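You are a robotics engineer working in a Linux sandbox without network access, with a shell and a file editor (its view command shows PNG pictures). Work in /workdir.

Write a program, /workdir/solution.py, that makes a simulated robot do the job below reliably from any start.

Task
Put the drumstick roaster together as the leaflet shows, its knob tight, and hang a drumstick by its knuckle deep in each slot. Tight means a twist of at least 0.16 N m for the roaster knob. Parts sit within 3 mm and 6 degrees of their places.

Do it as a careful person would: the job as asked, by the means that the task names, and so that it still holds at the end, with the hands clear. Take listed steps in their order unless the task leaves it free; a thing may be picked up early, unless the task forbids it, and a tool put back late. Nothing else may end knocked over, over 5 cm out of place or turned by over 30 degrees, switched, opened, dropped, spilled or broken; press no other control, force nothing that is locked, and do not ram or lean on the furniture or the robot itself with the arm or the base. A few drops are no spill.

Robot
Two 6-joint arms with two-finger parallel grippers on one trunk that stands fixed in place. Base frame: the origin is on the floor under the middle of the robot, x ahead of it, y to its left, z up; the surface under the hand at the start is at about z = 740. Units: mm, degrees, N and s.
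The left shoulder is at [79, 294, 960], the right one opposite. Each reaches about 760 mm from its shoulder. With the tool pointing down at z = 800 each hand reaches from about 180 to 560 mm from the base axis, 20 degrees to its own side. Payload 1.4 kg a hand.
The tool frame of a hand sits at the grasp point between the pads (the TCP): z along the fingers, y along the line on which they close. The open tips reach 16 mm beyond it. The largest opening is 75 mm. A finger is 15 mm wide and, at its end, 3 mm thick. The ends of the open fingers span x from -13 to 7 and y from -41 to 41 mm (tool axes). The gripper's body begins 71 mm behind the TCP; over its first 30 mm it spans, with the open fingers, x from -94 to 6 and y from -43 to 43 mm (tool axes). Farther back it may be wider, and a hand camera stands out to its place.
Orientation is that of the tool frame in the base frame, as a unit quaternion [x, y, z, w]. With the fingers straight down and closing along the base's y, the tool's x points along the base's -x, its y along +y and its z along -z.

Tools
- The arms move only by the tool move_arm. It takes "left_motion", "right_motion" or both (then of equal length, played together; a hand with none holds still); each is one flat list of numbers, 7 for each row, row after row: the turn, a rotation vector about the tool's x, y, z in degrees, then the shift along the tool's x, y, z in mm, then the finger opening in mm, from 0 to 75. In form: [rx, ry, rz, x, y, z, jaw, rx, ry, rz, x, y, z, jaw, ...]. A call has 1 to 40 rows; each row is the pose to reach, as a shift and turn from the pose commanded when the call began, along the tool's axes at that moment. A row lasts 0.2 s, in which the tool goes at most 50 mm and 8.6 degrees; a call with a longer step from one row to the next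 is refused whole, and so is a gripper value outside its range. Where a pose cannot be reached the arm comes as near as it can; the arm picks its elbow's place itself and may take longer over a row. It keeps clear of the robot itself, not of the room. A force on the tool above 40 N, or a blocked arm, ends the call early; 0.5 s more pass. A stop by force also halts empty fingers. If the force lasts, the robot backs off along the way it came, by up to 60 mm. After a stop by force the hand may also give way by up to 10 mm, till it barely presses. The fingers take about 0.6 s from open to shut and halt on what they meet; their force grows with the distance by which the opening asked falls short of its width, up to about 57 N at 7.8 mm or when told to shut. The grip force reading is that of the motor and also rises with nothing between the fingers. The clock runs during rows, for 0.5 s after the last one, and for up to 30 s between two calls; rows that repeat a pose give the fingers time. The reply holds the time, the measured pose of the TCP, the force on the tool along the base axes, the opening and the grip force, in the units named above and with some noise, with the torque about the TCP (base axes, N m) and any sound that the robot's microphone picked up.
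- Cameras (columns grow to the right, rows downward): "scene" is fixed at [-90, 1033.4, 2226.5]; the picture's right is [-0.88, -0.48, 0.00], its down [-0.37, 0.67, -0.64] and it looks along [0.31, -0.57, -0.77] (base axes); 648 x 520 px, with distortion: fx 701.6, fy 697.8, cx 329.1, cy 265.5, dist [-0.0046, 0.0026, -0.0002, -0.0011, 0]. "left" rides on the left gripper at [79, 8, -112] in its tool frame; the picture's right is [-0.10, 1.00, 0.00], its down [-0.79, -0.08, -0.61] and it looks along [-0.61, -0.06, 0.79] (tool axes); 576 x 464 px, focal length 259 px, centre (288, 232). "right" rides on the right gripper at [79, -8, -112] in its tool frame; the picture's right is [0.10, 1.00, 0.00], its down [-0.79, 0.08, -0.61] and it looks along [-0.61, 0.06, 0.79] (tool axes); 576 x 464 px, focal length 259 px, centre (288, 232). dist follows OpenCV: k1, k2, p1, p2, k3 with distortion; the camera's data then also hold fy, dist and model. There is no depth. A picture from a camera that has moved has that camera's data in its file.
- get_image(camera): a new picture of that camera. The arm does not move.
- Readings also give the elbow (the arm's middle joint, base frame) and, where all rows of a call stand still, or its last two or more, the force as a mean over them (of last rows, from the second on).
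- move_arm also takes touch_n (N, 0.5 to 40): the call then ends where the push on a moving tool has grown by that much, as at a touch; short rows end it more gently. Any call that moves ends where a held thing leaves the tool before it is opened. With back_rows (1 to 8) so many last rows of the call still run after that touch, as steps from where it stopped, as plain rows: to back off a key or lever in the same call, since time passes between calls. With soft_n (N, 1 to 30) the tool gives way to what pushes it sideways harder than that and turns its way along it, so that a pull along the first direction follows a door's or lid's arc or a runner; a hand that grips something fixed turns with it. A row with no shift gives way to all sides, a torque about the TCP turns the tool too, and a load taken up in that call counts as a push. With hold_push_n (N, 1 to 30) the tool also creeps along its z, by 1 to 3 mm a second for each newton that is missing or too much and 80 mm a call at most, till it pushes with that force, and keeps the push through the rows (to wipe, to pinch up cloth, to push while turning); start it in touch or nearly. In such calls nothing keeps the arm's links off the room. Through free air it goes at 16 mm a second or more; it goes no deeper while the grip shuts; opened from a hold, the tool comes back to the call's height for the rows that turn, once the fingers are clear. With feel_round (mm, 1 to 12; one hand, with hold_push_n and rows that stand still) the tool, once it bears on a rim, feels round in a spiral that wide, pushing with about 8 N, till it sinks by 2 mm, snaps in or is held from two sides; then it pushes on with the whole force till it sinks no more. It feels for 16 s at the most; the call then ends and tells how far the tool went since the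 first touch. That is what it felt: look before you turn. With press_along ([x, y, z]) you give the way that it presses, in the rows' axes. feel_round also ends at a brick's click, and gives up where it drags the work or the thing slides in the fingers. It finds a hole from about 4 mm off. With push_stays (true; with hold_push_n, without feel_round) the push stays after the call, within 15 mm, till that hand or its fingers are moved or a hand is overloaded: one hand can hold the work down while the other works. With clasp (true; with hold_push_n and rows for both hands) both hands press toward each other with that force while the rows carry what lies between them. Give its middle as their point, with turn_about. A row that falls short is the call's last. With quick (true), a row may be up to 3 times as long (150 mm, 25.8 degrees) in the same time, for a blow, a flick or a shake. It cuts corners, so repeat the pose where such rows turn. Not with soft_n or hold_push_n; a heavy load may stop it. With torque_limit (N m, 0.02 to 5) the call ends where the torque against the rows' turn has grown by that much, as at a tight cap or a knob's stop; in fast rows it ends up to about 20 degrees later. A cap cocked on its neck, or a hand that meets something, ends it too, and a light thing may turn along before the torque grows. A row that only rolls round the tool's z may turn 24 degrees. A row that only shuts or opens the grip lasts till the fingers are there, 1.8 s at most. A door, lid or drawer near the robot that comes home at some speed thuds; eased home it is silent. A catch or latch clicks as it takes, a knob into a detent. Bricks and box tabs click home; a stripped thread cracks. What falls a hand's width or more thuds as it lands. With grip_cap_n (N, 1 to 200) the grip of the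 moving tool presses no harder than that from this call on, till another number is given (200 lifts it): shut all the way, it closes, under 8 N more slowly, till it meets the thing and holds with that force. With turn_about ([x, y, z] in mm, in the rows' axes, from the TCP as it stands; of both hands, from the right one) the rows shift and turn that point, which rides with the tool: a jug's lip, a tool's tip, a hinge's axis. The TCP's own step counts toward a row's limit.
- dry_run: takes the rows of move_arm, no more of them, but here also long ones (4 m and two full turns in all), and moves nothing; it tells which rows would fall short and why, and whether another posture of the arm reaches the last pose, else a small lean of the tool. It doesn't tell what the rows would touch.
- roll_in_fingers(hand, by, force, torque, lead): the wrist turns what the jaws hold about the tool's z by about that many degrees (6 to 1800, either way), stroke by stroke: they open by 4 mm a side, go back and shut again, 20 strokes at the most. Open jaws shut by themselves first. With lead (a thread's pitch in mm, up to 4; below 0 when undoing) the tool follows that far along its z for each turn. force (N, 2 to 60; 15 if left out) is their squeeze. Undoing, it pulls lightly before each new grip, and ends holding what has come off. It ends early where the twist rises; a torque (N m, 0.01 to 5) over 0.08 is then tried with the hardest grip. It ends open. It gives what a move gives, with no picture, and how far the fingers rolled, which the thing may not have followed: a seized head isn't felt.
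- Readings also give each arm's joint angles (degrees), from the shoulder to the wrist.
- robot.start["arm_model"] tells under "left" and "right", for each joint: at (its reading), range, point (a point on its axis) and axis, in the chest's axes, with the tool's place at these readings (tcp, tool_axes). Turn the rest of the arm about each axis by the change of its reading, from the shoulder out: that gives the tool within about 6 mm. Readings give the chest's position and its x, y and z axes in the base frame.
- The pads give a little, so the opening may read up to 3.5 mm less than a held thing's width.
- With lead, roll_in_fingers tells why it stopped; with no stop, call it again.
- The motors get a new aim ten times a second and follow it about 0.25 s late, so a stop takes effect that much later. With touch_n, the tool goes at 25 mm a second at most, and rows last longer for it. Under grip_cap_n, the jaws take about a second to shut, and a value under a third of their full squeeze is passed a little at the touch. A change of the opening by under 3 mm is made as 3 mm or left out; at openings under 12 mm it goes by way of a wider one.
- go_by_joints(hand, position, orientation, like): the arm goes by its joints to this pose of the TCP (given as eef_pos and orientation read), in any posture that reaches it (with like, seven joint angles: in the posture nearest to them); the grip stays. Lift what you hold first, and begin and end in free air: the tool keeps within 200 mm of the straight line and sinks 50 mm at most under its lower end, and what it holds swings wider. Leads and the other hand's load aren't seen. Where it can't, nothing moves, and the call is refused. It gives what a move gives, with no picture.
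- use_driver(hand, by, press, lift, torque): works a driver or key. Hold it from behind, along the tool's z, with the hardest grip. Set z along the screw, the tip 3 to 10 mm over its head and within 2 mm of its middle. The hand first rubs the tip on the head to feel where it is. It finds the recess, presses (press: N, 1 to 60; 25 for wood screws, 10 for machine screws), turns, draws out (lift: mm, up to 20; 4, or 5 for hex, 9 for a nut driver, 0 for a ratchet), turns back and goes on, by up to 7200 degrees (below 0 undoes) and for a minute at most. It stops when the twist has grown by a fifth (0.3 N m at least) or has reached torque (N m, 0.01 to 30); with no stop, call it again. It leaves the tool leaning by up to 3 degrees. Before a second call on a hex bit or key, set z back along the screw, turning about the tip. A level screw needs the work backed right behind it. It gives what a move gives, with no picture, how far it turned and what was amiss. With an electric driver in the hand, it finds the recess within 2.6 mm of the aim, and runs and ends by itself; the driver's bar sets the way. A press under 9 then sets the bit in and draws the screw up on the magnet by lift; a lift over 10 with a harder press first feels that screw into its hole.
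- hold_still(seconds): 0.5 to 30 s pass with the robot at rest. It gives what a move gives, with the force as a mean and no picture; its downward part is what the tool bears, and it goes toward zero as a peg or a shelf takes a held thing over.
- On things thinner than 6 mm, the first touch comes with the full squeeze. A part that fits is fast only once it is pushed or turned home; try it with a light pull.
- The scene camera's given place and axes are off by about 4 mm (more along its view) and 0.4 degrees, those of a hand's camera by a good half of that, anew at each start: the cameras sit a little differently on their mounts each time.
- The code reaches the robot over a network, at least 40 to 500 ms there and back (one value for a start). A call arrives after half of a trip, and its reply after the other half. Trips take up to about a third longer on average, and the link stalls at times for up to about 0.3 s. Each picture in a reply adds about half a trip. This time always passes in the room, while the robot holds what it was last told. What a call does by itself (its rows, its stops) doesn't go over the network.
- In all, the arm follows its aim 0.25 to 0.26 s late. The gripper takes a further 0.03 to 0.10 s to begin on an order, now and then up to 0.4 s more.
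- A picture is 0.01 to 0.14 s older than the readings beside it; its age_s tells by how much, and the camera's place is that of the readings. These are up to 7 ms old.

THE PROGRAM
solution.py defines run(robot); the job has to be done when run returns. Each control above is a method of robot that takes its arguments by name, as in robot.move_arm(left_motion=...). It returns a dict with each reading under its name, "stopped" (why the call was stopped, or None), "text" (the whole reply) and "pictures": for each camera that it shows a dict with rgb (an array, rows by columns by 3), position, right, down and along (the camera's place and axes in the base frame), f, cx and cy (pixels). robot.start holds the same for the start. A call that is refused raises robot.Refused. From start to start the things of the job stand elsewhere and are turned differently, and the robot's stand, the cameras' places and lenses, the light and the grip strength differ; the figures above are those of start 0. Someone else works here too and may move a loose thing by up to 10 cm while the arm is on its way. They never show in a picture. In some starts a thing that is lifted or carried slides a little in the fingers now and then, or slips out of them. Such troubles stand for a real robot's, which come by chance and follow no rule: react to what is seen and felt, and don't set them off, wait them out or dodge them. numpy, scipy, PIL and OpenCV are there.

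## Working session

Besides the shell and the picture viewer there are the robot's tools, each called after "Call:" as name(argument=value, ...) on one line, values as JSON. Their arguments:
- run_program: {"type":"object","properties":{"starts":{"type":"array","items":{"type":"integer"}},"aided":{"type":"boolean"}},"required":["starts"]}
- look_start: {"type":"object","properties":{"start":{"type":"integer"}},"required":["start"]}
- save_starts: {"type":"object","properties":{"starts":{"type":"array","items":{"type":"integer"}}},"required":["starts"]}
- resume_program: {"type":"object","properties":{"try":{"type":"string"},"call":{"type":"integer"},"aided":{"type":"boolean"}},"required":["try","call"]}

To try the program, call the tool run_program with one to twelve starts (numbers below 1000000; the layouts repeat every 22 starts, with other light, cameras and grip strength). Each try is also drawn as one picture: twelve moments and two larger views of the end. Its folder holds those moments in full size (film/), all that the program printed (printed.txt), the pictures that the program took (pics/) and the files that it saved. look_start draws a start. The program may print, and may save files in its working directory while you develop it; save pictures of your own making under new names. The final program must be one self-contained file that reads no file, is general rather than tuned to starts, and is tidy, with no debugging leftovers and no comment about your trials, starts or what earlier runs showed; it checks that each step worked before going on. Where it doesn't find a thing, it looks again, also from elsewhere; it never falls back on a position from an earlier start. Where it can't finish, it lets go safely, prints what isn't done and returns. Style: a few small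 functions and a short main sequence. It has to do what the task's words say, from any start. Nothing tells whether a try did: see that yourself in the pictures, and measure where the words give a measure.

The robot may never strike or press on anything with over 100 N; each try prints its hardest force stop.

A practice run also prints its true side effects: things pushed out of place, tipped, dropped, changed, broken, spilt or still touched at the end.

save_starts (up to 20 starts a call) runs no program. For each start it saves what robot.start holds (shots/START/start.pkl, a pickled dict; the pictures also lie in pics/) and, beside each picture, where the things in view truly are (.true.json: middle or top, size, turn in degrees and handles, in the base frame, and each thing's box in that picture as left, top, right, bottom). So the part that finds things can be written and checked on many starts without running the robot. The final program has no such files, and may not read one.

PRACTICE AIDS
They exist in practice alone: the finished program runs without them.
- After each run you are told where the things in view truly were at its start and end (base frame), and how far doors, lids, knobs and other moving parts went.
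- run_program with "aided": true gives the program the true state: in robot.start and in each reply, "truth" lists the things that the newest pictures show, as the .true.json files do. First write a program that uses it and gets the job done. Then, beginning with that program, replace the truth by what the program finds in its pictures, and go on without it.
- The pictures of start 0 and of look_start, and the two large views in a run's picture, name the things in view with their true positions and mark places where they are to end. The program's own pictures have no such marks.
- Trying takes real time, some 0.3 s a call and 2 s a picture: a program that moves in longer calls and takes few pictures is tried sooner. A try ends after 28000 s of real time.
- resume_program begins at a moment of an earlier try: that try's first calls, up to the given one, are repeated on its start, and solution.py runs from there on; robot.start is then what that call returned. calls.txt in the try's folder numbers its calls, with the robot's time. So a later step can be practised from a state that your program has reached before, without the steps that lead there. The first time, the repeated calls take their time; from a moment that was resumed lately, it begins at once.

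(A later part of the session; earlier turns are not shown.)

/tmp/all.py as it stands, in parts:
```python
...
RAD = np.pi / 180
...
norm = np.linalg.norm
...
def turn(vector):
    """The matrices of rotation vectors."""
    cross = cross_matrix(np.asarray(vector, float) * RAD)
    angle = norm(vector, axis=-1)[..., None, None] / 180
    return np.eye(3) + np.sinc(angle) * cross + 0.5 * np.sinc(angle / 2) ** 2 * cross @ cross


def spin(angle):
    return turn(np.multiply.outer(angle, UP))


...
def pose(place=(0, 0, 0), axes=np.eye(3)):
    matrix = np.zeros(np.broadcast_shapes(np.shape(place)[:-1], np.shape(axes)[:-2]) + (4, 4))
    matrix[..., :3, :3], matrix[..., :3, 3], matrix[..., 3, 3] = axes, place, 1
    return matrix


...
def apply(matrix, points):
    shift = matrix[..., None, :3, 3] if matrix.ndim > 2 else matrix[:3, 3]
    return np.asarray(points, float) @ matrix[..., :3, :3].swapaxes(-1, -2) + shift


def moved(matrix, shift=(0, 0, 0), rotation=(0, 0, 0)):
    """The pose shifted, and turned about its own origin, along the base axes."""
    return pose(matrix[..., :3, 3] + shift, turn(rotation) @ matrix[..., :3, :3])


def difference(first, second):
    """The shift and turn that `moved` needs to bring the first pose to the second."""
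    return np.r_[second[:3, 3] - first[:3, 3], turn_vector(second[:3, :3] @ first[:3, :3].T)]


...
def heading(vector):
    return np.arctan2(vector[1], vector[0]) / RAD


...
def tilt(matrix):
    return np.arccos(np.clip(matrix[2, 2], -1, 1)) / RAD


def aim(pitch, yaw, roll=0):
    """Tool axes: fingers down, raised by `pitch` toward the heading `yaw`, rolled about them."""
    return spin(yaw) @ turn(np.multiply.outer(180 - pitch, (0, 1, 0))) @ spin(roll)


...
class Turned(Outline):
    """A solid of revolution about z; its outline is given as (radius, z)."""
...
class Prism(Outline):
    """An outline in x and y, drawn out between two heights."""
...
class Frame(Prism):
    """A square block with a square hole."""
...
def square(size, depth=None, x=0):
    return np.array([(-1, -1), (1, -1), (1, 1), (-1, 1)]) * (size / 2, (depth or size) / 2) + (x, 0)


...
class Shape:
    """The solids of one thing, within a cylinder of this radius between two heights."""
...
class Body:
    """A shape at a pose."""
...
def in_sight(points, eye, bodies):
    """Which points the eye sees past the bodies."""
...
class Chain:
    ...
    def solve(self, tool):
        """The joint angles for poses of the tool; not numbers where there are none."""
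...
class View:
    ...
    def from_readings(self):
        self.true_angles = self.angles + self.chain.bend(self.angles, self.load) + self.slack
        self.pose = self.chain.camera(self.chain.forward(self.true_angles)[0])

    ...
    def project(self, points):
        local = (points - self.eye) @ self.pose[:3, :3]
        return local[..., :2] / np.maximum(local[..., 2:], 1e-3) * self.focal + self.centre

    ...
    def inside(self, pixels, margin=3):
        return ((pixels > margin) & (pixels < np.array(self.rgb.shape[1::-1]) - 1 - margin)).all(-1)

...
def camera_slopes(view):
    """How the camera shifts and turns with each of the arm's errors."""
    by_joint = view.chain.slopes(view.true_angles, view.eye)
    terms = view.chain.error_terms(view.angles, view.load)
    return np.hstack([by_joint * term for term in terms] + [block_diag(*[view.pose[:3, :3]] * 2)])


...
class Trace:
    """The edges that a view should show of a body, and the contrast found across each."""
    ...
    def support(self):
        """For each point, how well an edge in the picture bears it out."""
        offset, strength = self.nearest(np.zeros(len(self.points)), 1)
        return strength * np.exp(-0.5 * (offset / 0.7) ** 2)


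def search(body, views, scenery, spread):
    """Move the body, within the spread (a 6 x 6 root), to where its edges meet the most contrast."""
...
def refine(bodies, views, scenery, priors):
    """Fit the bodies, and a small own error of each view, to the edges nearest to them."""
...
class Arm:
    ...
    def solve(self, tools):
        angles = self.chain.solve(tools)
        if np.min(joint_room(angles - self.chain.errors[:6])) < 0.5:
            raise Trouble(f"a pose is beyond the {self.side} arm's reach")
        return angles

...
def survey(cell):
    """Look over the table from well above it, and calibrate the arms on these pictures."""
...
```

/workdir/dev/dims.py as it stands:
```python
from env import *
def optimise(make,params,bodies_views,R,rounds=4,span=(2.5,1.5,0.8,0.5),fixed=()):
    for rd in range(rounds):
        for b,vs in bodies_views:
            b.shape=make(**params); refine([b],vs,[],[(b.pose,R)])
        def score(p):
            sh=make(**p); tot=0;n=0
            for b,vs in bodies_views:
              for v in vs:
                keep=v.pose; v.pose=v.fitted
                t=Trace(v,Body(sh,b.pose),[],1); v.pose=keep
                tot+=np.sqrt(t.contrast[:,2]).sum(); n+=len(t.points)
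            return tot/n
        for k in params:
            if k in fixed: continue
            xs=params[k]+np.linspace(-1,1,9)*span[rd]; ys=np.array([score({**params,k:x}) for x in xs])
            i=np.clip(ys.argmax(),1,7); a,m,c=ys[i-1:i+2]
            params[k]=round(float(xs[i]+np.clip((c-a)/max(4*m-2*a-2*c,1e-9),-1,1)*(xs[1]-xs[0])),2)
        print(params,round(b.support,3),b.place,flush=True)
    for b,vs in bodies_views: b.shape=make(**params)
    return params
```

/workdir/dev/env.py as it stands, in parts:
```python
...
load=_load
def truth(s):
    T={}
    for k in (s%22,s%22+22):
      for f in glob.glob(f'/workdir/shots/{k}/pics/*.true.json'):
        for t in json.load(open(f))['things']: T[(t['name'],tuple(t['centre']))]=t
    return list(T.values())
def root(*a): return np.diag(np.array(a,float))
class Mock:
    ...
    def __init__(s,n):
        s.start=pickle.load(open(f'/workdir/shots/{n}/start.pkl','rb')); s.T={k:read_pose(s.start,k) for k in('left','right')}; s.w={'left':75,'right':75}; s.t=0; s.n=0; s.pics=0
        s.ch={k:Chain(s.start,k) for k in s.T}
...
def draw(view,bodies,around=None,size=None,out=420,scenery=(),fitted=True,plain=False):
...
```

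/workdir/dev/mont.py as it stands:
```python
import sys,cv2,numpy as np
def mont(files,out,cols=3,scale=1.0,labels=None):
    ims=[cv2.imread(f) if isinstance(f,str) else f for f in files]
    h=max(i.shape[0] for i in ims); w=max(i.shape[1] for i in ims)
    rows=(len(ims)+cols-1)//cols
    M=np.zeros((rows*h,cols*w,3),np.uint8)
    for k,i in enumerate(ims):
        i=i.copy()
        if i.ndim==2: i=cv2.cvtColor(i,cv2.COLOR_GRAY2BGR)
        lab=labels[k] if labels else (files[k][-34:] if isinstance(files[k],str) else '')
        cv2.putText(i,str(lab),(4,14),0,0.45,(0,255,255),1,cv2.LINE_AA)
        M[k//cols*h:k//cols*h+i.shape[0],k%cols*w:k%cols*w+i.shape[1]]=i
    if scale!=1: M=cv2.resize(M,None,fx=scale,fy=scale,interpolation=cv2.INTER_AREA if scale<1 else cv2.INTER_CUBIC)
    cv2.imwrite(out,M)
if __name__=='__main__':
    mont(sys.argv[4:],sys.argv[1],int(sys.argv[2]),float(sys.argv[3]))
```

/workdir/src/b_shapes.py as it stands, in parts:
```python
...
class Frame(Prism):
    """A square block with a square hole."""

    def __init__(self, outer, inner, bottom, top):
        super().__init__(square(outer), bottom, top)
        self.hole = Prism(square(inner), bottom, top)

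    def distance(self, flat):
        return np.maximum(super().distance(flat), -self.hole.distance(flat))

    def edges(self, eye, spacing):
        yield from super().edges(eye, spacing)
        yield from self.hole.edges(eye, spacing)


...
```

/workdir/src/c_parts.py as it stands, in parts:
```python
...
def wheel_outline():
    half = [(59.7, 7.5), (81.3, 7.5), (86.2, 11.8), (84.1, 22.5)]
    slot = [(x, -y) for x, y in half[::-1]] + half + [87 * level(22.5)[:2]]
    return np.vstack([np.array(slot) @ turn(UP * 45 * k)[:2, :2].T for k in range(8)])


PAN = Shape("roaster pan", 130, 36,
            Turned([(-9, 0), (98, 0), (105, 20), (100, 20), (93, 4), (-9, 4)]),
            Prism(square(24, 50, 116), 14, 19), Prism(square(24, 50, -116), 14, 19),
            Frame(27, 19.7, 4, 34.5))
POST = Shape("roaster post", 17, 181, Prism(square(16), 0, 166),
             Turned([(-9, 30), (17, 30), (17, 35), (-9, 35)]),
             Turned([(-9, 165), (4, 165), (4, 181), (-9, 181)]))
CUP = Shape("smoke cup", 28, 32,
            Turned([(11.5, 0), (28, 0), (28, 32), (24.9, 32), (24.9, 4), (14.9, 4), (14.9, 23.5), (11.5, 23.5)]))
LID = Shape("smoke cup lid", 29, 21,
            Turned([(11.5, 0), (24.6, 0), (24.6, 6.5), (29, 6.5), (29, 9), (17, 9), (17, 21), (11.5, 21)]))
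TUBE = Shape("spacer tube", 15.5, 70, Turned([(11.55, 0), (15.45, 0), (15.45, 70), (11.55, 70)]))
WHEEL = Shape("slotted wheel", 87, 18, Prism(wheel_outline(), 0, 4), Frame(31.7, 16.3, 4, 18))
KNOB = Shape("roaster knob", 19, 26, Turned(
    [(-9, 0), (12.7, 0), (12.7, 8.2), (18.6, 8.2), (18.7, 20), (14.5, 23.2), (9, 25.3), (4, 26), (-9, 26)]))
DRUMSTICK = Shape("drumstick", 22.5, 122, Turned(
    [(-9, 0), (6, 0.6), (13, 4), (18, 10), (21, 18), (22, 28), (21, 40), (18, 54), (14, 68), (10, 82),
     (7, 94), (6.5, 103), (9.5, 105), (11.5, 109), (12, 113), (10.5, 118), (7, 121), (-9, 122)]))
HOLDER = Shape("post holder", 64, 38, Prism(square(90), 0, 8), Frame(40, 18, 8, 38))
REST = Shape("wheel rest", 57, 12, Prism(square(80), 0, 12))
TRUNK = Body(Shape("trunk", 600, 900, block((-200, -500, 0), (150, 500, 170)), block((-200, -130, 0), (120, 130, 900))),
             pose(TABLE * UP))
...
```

View /workdir/viz/m1.png

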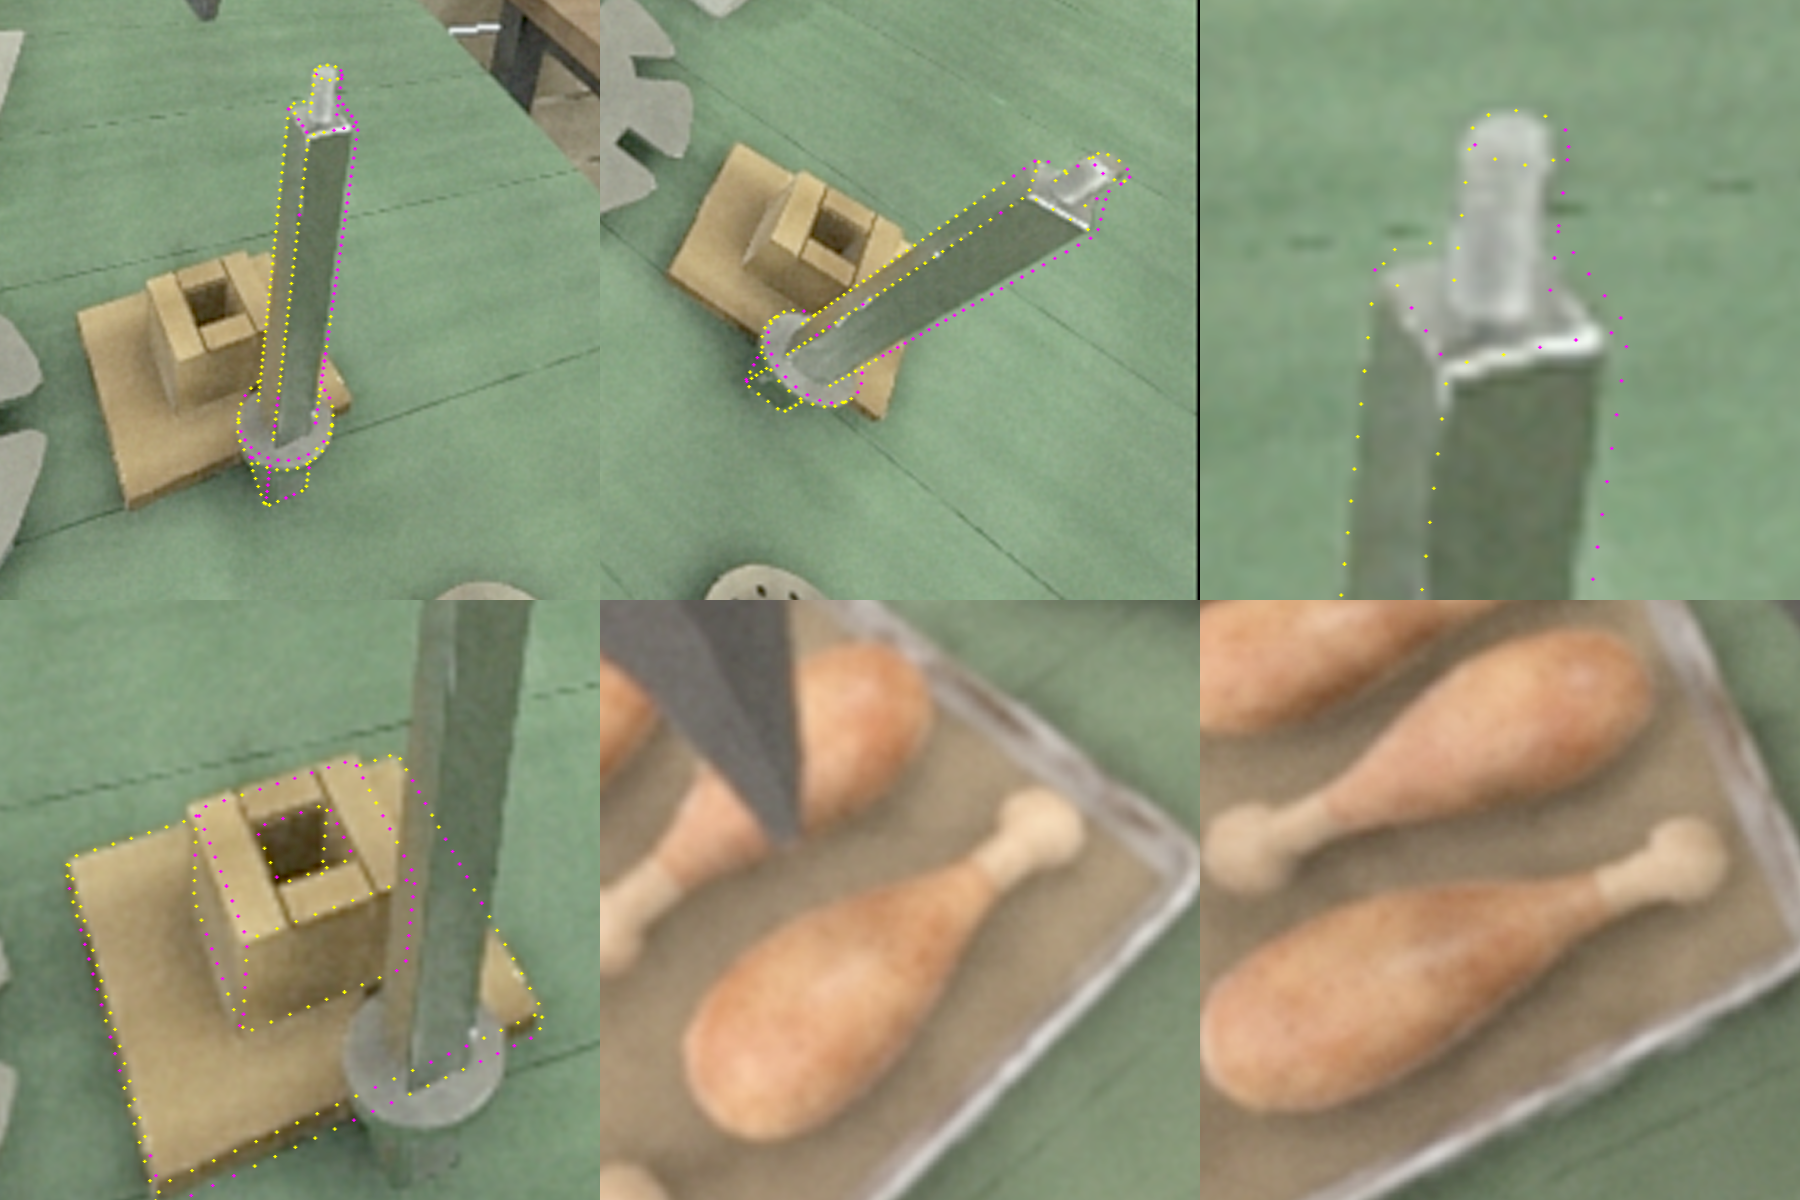

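```bash
cd /workdir; cat >> dev/env.py <<'E'
def near(views,p,n=3): 
    vs=[v for v in views if v.inside(v.project(p),20) and in_sight(p[None],v.eye,[v.hand])[0]]
    return sorted(vs,key=lambda v:norm(v.eye-p))[:n]
def defaults(f):
    import inspect; return {k:v.default for k,v in inspect.signature(f).parameters.items()}
E
cat > dev/t12.py <<'E'
from dims import *
def post(w=14,z0=32,z1=35,zt=166,rs=3.2):
    return Shape("post",17,181,Prism(square(w),0,zt),Turned([(-9,z0),(17,z0),(17,z1),(-9,z1)]),Turned([(-9,160),(rs,160),(rs,181),(-9,181)]))
def holder(t=8,o=42,i=18): return Shape("h",64,38,Prism(square(90),0,t),Frame(o,i,t,38))
def drum(a=11,b=17,c=20.5,d=21.5,e=21,f=18,g=13,h=9,n=6,zk=110.5,rk=11.5,zn=90):
    ball=[(rk*np.cos(t*RAD),zk+(122-zk)*np.sin(t*RAD)) for t in (-55,-35,-15,5,25,45,65,85)]
    return Shape('d',22.5,122,Turned([(-9,0),(4,.3),(a,3),(b,9),(c,18),(d,28),(e,38),(f,52),(g,66),(h,78),(n+.7,zn),(n,ball[0][1]-2),*ball,(-9,122)]))
def tray(a=300,b=290,t=6): 
    s=Frame(10,5,0,12); Prism.__init__(s,square(a,b),0,12); s.hole=Prism(square(a-2*t,b-2*t),0,12); return Shape('t',210,12,s)
S={0:load('runs/010_start0/survey.pkl')[1]}
for s in (2,19,3): S[s]=load(f'runs/012_start{s}/survey.pkl')[1]
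def start(mk,s,p,axes,R,n=5):
    b=Body(mk(),pose(p,axes)); vs=near(S[s],b.middle,n); search(b,vs,[],R); search(b,vs,[],R/3); return b,vs
if sys.argv[1]=='a':
    R=root(6,6,3,.3,.3,4); B=[start(post,0,(507,-389,734),spin(95),R),start(post,2,(465,-548,737),spin(-55),R),start(post,19,(472,-606,745),spin(-94),R)]
    optimise(post,defaults(post),B,R/3); ims=[draw(vs[0],[b],out=450) for b,vs in B]
    B=[start(holder,0,(562,-374,734),spin(-83),R),start(holder,2,(570,-470,737),spin(-90),R)]
    optimise(holder,defaults(holder),B,R/3,3); ims+=[draw(vs[0],[b],out=450) for b,vs in B[1:]]
    B=[start(tray,0,(543,346,736),spin(-85),R),start(tray,3,(514,371,737),spin(-83),R)]
    optimise(tray,defaults(tray),B,R/3,3); ims+=[draw(vs[0],[b],out=450) for b,vs in B]
    mont(ims,'viz/m1.png',3)
else:
    R=root(6,6,3,3,3,4); B=[]
    for s in (0,2):
      for t in [t for t in truth(s) if t['name']=='chicken drumstick'][:4]:
        best=[]
        for yaw in range(0,360,15):
            ax=aim(83,yaw); b,vs=start(drum,s,np.array(t['centre'])-(0,0,4)-61*ax[:,2],ax,R,3); refine([b],vs,[],[(b.pose,R)]); best.append((b.support,yaw,b,vs))
        _,yaw,b,vs=max(best,key=lambda x:x[0]); B.append((b,vs)); print(t['centre'],t['yaw'],b.middle,heading(b.pose[:3,2]).round(),tilt(b.pose).round(1),b.support.round(2))
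    optimise(drum,defaults(drum),B,R/3,3); mont([draw(vs[0],[b],out=450) for b,vs in B],'viz/m2.png',4)
E
python dev/t12.py a > /tmp/a.txt & python dev/t12.py b; wait; cat /tmp/a.txt
```

```text
[443.0, 401.0, 762.0] 163.0 [428.85 404.54 764.66] -84.0 96.7 0.6
[509.0, 407.0, 762.0] -14.0 [493.41 412.37 764.1 ] 100.0 95.5 0.52
[576.0, 413.0, 762.0] 159.0 [561.27 418.45 760.3 ] -85.0 99.8 0.61
[643.0, 418.0, 762.0] -14.0 [642.36 424.52 754.57] 76.0 102.6 0.49
[436.0, 385.0, 762.0] 133.0 [420.19 374.98 758.82] -115.0 98.2 0.69
[496.0, 357.0, 762.0] -44.0 [478.96 346.46 760.77] 69.0 95.6 0.6
[557.0, 328.0, 762.0] 129.0 [538.6  317.27 757.99] -119.0 97.3 0.69
[617.0, 299.0, 762.0] -45.0 [598.1  290.09 757.44] 66.0 98.3 0.7
{'a': 11.33, 'b': 17.02, 'c': 20.81, 'd': 22.19, 'e': 22.68, 'f': 19.26, 'g': 14.0, 'h': 8.64, 'n': 5.97, 'zk': 110.72, 'rk': 11.81, 'zn': 87.5} 0.699 [572.94 235.22 766.28]
{'a': 11.53, 'b': 17.29, 'c': 20.92, 'd': 22.25, 'e': 22.4, 'f': 19.4, 'g': 14.06, 'h': 8.84, 'n': 5.97, 'zk': 110.96, 'rk': 11.9, 'zn': 86.35} 0.818 [573.6  234.79 766.5 ]
{'a': 12.03, 'b': 17.19, 'c': 20.95, 'd': 22.31, 'e': 22.34, 'f': 19.31, 'g': 14.01, 'h': 8.89, 'n': 6.07, 'zk': 111.2, 'rk': 11.97, 'zn': 85.55} 0.826 [573.8  234.71 766.51]
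{'w': 14.52, 'z0': 32.16, 'z1': 33.95, 'zt': 166.96, 'rs': 3.17} 0.543 [ 480.04 -606.38  734.17]
{'w': 14.65, 'z0': 32.04, 'z1': 33.68, 'zt': 166.94, 'rs': 3.18} 0.57 [ 479.93 -606.33  733.87]
{'w': 14.68, 'z0': 31.94, 'z1': 33.58, 'zt': 166.96, 'rs': 3.22} 0.57 [ 480.01 -606.39  733.7 ]
{'w': 14.69, 'z0': 31.82, 'z1': 33.46, 'zt': 167.0, 'rs': 3.25} 0.567 [ 480.1  -606.47  733.59]
{'t': 7.73, 'o': 42.64, 'i': 19.13} 0.713 [ 548.93 -476.04  731.28]
{'t': 7.59, 'o': 42.72, 'i': 19.52} 0.729 [ 548.92 -476.08  731.58]
{'t': 7.54, 'o': 42.75, 'i': 20.32} 0.731 [ 548.93 -476.08  731.7 ]
{'a': 300.18, 'b': 289.72, 't': 5.45} 0.583 [507.   383.04 731.75]
{'a': 300.01, 'b': 289.71, 't': 5.19} 0.604 [507.25 383.24 731.55]
{'a': 299.85, 'b': 289.8, 't': 5.11} 0.613 [507.34 383.27 731.63]
```

View /workdir/viz/m2.png

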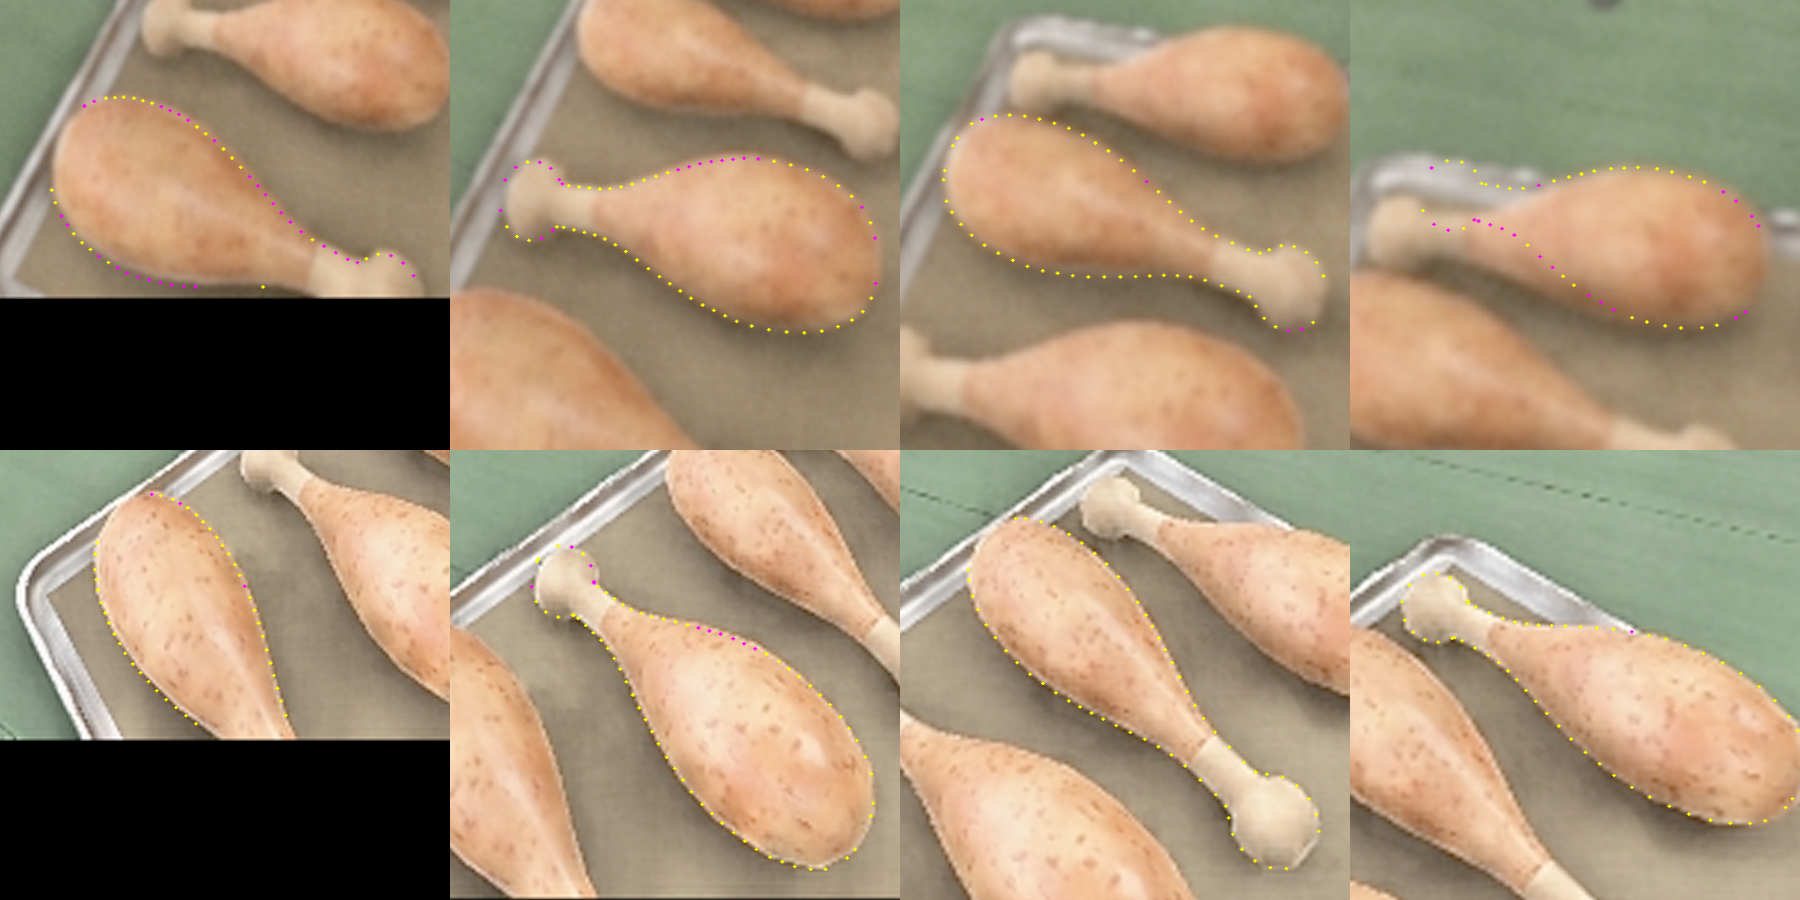

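```bash
cd /workdir; python - <<'E'
p='/workdir/src/c_parts.py'; s=open(p).read()
i=s.index('PAN = Shape'); j=s.index('TRUNK =')
s=s[:i]+'''PAN = Shape("roaster pan", 130, 36,
            Turned([(-9, 0), (98, 0), (105, 20), (100, 20), (93, 4), (-9, 4)]),
            Prism(square(24, 50, 116), 14, 19), Prism(square(24, 50, -116), 14, 19), Frame(27, 19.7, 4, 34.5))
POST = Shape("roaster post", 17, 181, Prism(square(14.7), 0, 167),
             Turned([(-9, 31.5), (17, 31.5), (17, 33.7), (-9, 33.7)]),
             Turned([(-9, 160), (3.2, 160), (3.2, 181), (-9, 181)]), mass=0.1)
CUP = Shape("smoke cup", 28, 32, Turned(
    [(11.5, 0), (28, 0), (28, 32), (24.9, 32), (24.9, 4), (14.9, 4), (14.9, 23.5), (11.5, 23.5)]), mass=0.05)
LID = Shape("smoke cup lid", 29, 21, Turned(
    [(11.5, 0), (24.6, 0), (24.6, 6.5), (29, 6.5), (29, 9), (17, 9), (17, 21), (11.5, 21)]), mass=0.05)
TUBE = Shape("spacer tube", 15.5, 70, Turned([(11.55, 0), (15.45, 0), (15.45, 70), (11.55, 70)]), mass=0.03)
WHEEL = Shape("slotted wheel", 87, 18, Prism(wheel_outline(), 0, 4), Frame(31.7, 16.3, 4, 18), mass=0.2)
KNOB = Shape("roaster knob", 19, 26, Turned(
    [(-9, 0), (12.7, 0), (12.7, 8.2), (18.6, 8.2), (18.7, 20), (14.5, 23.2), (9, 25.3), (4, 26), (-9, 26)]), mass=0.02)
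DRUMSTICK = Shape("drumstick", 22.5, 122, Turned(
    [(-9, 0), (4, 0.3), (12, 3), (17.2, 9), (21, 18), (22.3, 28), (22.3, 38), (19.3, 52), (14, 66), (8.9, 78), (6.7, 86),
     (6, 100), (6.9, 102.2), (9.8, 105), (11.6, 108.4), (11.9, 112), (10.8, 115.8), (8.5, 118.8), (5, 121), (-9, 122)]), mass=0.1)
HOLDER = Shape("post holder", 64, 38, Prism(square(90), 0, 8), Frame(42.7, 19.5, 8, 38))
REST = Shape("wheel rest", 57, 12, Prism(square(80), 0, 12))
TRAY = Shape("tray", 209, 12, Frame(300, 290, 0, 12, 290 / 300))
'''+s[j:]
open(p,'w').write(s)
p='/workdir/src/b_shapes.py'; s=open(p).read()
s=s.replace('''    """A square block with a square hole."""

    def __init__(self, outer, inner, bottom, top):
        super().__init__(square(outer), bottom, top)
        self.hole = Prism(square(inner), bottom, top)''','''    """Four walls round a square or oblong hole."""

    def __init__(self, outer, inner, bottom, top, ratio=1):
        super().__init__(square(outer, outer * ratio), bottom, top)
        self.hole = Prism(square(inner, inner * ratio), bottom, top)''')
open(p,'w').write(s)
E
cat >> dev/env.py <<'E'
NAMES={'roaster pan':PAN,'roaster post':POST,'smoke cup':CUP,'smoke cup lid':LID,'spacer tube':TUBE,'slotted wheel':WHEEL,'roaster knob':KNOB,'post holder':HOLDER,'sheet pan':TRAY}
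def true_bodies(s):
    return {NAMES[t['name']]:Body(NAMES[t['name']],pose((*t['centre'][:2],t['foot_top_z'][0]),spin(t['yaw']))) for t in truth(s) if t['name'] in NAMES and t['tilt']<2}
E
cat > dev/t13.py <<'E'
from env import *
from scipy.optimize import least_squares
for s,d in [(0,'010'),(2,'012'),(3,'012'),(9,'012'),(19,'012')]:
    cell,views,marks=load(f'runs/{d}_start{s}/survey.pkl')
    for arm in cell.arms:
        A=[];B=[]
        for sh,b in true_bodies(s).items():
            P=b.pose; vs=[v for v in near([v for v in views if v.chain is arm.chain],b.middle,5) if norm(v.eye-b.middle)<620]
            if len(vs)<3: continue
            b.pose=moved(P,(0,0,-6)); R=root(10,10,4,.5,.5,2); search(b,vs,[],R); search(b,vs,[],R/3); refine([b],vs,[],[(b.pose,R)])
            if b.support>0.48: A.append(P[:3,3]); B.append(b.place)
        A=np.array(A);B=np.array(B)
        if len(A)<3: print(s,arm.side,A,B-A); continue
        c=arm.chain.base
        f=lambda x:np.r_[(apply(pose(x[:3]+c,turn(x[3:6])),(A-c)*(1+x[6]/100))-B).ravel(),x[3:]*.2]
        r=least_squares(f,np.zeros(7)); print(s,arm.side,len(A),'mean',(B-A).mean(0),'shift@base',r.x[:3],'rot',r.x[3:6],'scale%',r.x[6].round(2),'res',r.fun[:-4].reshape(-1,3).std(0))
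E
python dev/t13.py
```

```text
0 left 4 mean [-1.89  4.39 -7.73] shift@base [ -8.74   3.19 -13.98] rot [-0.54 -0.6   0.6 ] scale% 0.37 res [0.73 1.16 0.03]
0 right 7 mean [ 0.57  6.33 -7.09] shift@base [ 2.82 -1.25 -5.22] rot [0.32 0.31 0.87] scale% 0.05 res [1.19 0.44 1.43]
2 left 3 mean [-16.98  -7.72  -8.33] shift@base [ -3.2   -0.99 -16.35] rot [-0.4  -0.32 -1.49] scale% -1.58 res [1.07 0.83 0.02]
2 right 7 mean [-20.54  -5.67  -5.62] shift@base [-13.07  -2.45   2.75] rot [ 0.09  1.29 -0.55] scale% -0.41 res [1.07 0.3  0.96]
3 left 5 mean [ 0.17  9.26 -5.28] shift@base [-7.35  4.34 -2.3 ] rot [-0.29  0.42  1.11] scale% 0.68 res [1.09 1.14 1.45]
3 right 4 mean [ 4.79 10.09 -3.56] shift@base [12.53  0.24  8.67] rot [0.11 1.62 1.25] scale% 0.13 res [0.82 0.4  0.94]
9 left 3 mean [ 6.38 15.58 -5.91] shift@base [-7.11 15.54 -6.09] rot [-0.3  -0.29  1.05] scale% 1.62 res [1.38 1.58 0.01]
9 right 4 mean [ 9.76 14.63 -5.07] shift@base [  9.64   3.37 -11.09] rot [ 0.04 -0.7   1.49] scale% -0.31 res [0.9  0.55 1.18]
19 left [[ 453. -179.  740.]] [[ 5.57  0.93 -8.69]]
19 right 3 mean [ 5.56  0.82 -9.71] shift@base [-16.09  -2.36 -53.97] rot [ 0.7  -6.16  0.14] scale% 0.19 res [1.15 0.24 0.08]
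```

```bash
cd /workdir; cat > dev/t14.py <<'E'
from env import *
import env
# truth-anchored fit of the arm errors straight on the edges of the true parts
def anchored(cell,views,s,loose=1):
    TB=list(true_bodies(s).values()); 
    # rigid start
    A=[];B=[]
    for b in TB:
        c=Body(b.shape,moved(b.pose,(0,0,-6))); vs=near(views,b.middle,5); R=root(10,10,4,.5,.5,2); search(c,vs,[],R); search(c,vs,[],R/3); refine([c],vs,[],[(c.pose,R)])
        if c.support>.48: A.append(b.place); B.append(c.place)
    A=np.array(A);B=np.array(B); r=Rotation.align_vectors(A-A.mean(0),B-B.mean(0))[0].as_matrix(); M=pose(A.mean(0)-r@B.mean(0),r)
    own=[v.pose for v in views]
    for v in views: v.pose=M@v.pose; v.spread=np.repeat([2,.3],3)
    out=[]
    for v in views:
        bs=[Body(b.shape,b.pose) for b in TB if norm(b.middle-v.eye)<750]
        for k in range(2):
            refine(bs,[v],[],[(b.pose,root(.4,.4,.2,.01,.01,.3)) for b in bs]); v.pose=v.fitted; bs=[Body(b.shape,b.pose) for b in TB if norm(b.middle-v.eye)<750]
        tr=[Trace(v,b,bs,3) for b in bs]; H=sum(t.by_view.T*t.support()@t.by_view for t in tr)*.3+np.diag(np.repeat([3,.4],3)**-2.)
        out.append((v,v.pose,np.linalg.inv(H)+np.diag(np.repeat([.5,.1],3)**2)))
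    return out
D=[]
for s,d in [(0,'010'),(2,'012'),(3,'012'),(9,'012'),(19,'012')]:
    cell,views,marks=load(f'runs/{d}_start{s}/survey.pkl'); out=anchored(cell,views,s)
    for arm in cell.arms:
        c=arm.chain; o=[x for x in out if x[0].chain is c]; e0=c.errors.copy()
        for it in range(3):
            H=np.diag(c.spreads**-2.); g=-H@(c.errors-c.expected); res=[]
            for v,P,C in o:
                v.from_readings(); J=camera_slopes(v); W=np.linalg.inv(C); r=difference(v.pose,P); H=H+J.T@W@J; g=g+J.T@W@r; res.append(np.r_[r,r@W@r])
            c.errors=c.errors+np.linalg.solve(H,g)
        res=np.array(res); print(s,arm.side,'chi',res[:,6].mean().round(1),'res',res[:,:6].std(0),res[:,:3].mean(0)); print('    was',e0[:6],e0[7:11],e0[18:]); print('    now',c.errors[:6],c.errors[7:11],c.errors[18:])
E
python dev/t14.py
```

```text
0 left chi 16.1 res [0.65 0.76 0.77 0.33 0.14 0.13] [ 0.55  0.02 -0.2 ]
    was [ 0.82  0.09 -0.22  1.    0.41 -0.8 ] [0.06 0.05 0.37 0.73] [ 0.53  0.43  1.69  0.09 -0.11 -0.12]
    now [ 0.37  0.09 -0.87  1.01  0.26 -0.54] [0.05 0.04 0.43 0.54] [ 0.3   0.41  1.42  0.2  -0.14  0.  ]
0 right chi 17.7 res [1.15 2.06 1.   0.16 0.12 0.11] [-2.3   0.46 -0.65]
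    was [ 0.91  0.08 -0.   -1.7   0.64 -3.43] [0.05 0.05 0.24 0.66] [ 1.03  0.51 -1.24  0.02  0.13  0.04]
    now [ 0.14 -0.86 -0.24 -0.88  0.57 -3.54] [0.05 0.05 0.26 0.72] [ 1.    0.15 -1.86 -0.16  0.12  0.07]
2 left chi 101.6 res [3.41 5.51 2.52 0.33 0.37 0.15] [4.7  0.34 1.56]
    was [-0.06  0.49 -0.1   2.41 -2.14 -2.44] [0.06 0.05 0.37 0.73] [-0.37 -1.54 -0.02  0.   -0.09 -0.01]
    now [ 1.43  2.   -2.34  2.27 -1.91 -1.68] [0.04 0.01 0.72 0.25] [-0.87 -1.19 -0.88  0.23 -0.5   0.01]
2 right chi 169.9 res [3.95 6.31 1.56 0.4  0.16 0.21] [5.74 0.67 0.55]
    was [-0.69  0.3   0.3   2.82  1.1  -6.45] [0.05 0.05 0.34 0.62] [-2.8  -0.17  1.21  0.09 -0.03  0.06]
    now [-0.43  2.   -2.97  3.34  1.25 -6.04] [ 0.07  0.01  0.49 -1.39] [-1.68  0.71  3.    0.61  0.34 -0.44]
3 left chi 34.4 res [2.42 1.52 0.52 0.31 0.26 0.18] [-0.15 -2.05 -0.57]
    was [ 0.65  0.01  0.22  1.01  2.39 -0.49] [0.05 0.06 0.25 0.52] [ 0.96 -1.22  3.37  0.15  0.   -0.04]
    now [-0.58  0.26 -1.21  1.46  2.72 -0.69] [0.09 0.04 0.26 0.17] [ 0.38 -1.54  3.42  0.33 -0.19  0.19]
3 right chi 26.0 res [1.46 4.47 1.44 0.3  0.07 0.09] [-2.7  -2.88  0.19]
    was [ 1.32 -0.14 -0.44 -1.79 -0.3   2.23] [0.04 0.05 0.13 0.8 ] [ 1.68  1.03  0.28  0.01 -0.    0.1 ]
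    now [ 0.17 -2.    1.2  -2.01 -0.3   2.14] [0.03 0.07 0.16 1.34] [ 1.47  0.73 -0.28 -0.22 -0.11  0.17]
9 left chi 52.4 res [3.77 2.04 2.63 0.19 0.18 0.26] [-2.94 -3.21  1.49]
    was [ 1.74  0.16  0.15 -0.11 -0.09  5.17] [0.05 0.04 0.35 0.57] [-2.39  0.    0.38  0.11  0.01 -0.12]
    now [-0.24 -0.1  -1.49  1.29  0.07  4.16] [0.08 0.04 0.1  0.21] [-3.47 -0.33  0.74  0.28 -0.1   0.52]
9 right chi 101.7 res [3.31 6.59 1.37 0.21 0.16 0.15] [-4.46 -2.93 -1.52]
    was [ 1.66  0.01 -0.34 -3.38  0.06  2.42] [0.05 0.04 0.25 0.67] [ 0.06 -0.05 -5.7  -0.06  0.02  0.14]
    now [ 0.05 -2.48  1.48 -2.76  0.05  1.78] [0.01 0.06 0.32 2.  ] [-1.01 -0.17 -6.84 -0.48 -0.24  0.7 ]
19 left chi 11.3 res [0.71 3.67 1.04 0.29 0.22 0.06] [-3.54  1.75  0.17]
    was [-0.95  0.39 -0.36 -1.99  2.76 -0.62] [0.04 0.04 0.17 0.81] [ 0.4   4.05 -1.18  0.05  0.16  0.1 ]
    now [-1.55 -1.51  0.44 -1.76  2.93 -1.12] [0.04 0.06 0.13 0.77] [ 0.13  3.86 -1.49  0.09  0.12  0.24]
19 right chi 29.9 res [1.26 5.07 1.05 0.46 0.14 0.09] [-3.51  0.88 -1.83]
    was [ 0.41  0.4  -0.02 -2.52 -1.22  1.67] [0.05 0.05 0.21 0.53] [ 1.14  0.71 -0.69  0.12  0.03  0.05]
    now [ 0.29 -1.52  0.37 -1.48 -1.24  1.66] [0.04 0.05 0.25 0.89] [ 1.12  0.21 -1.36  0.02  0.01  0.07]
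```

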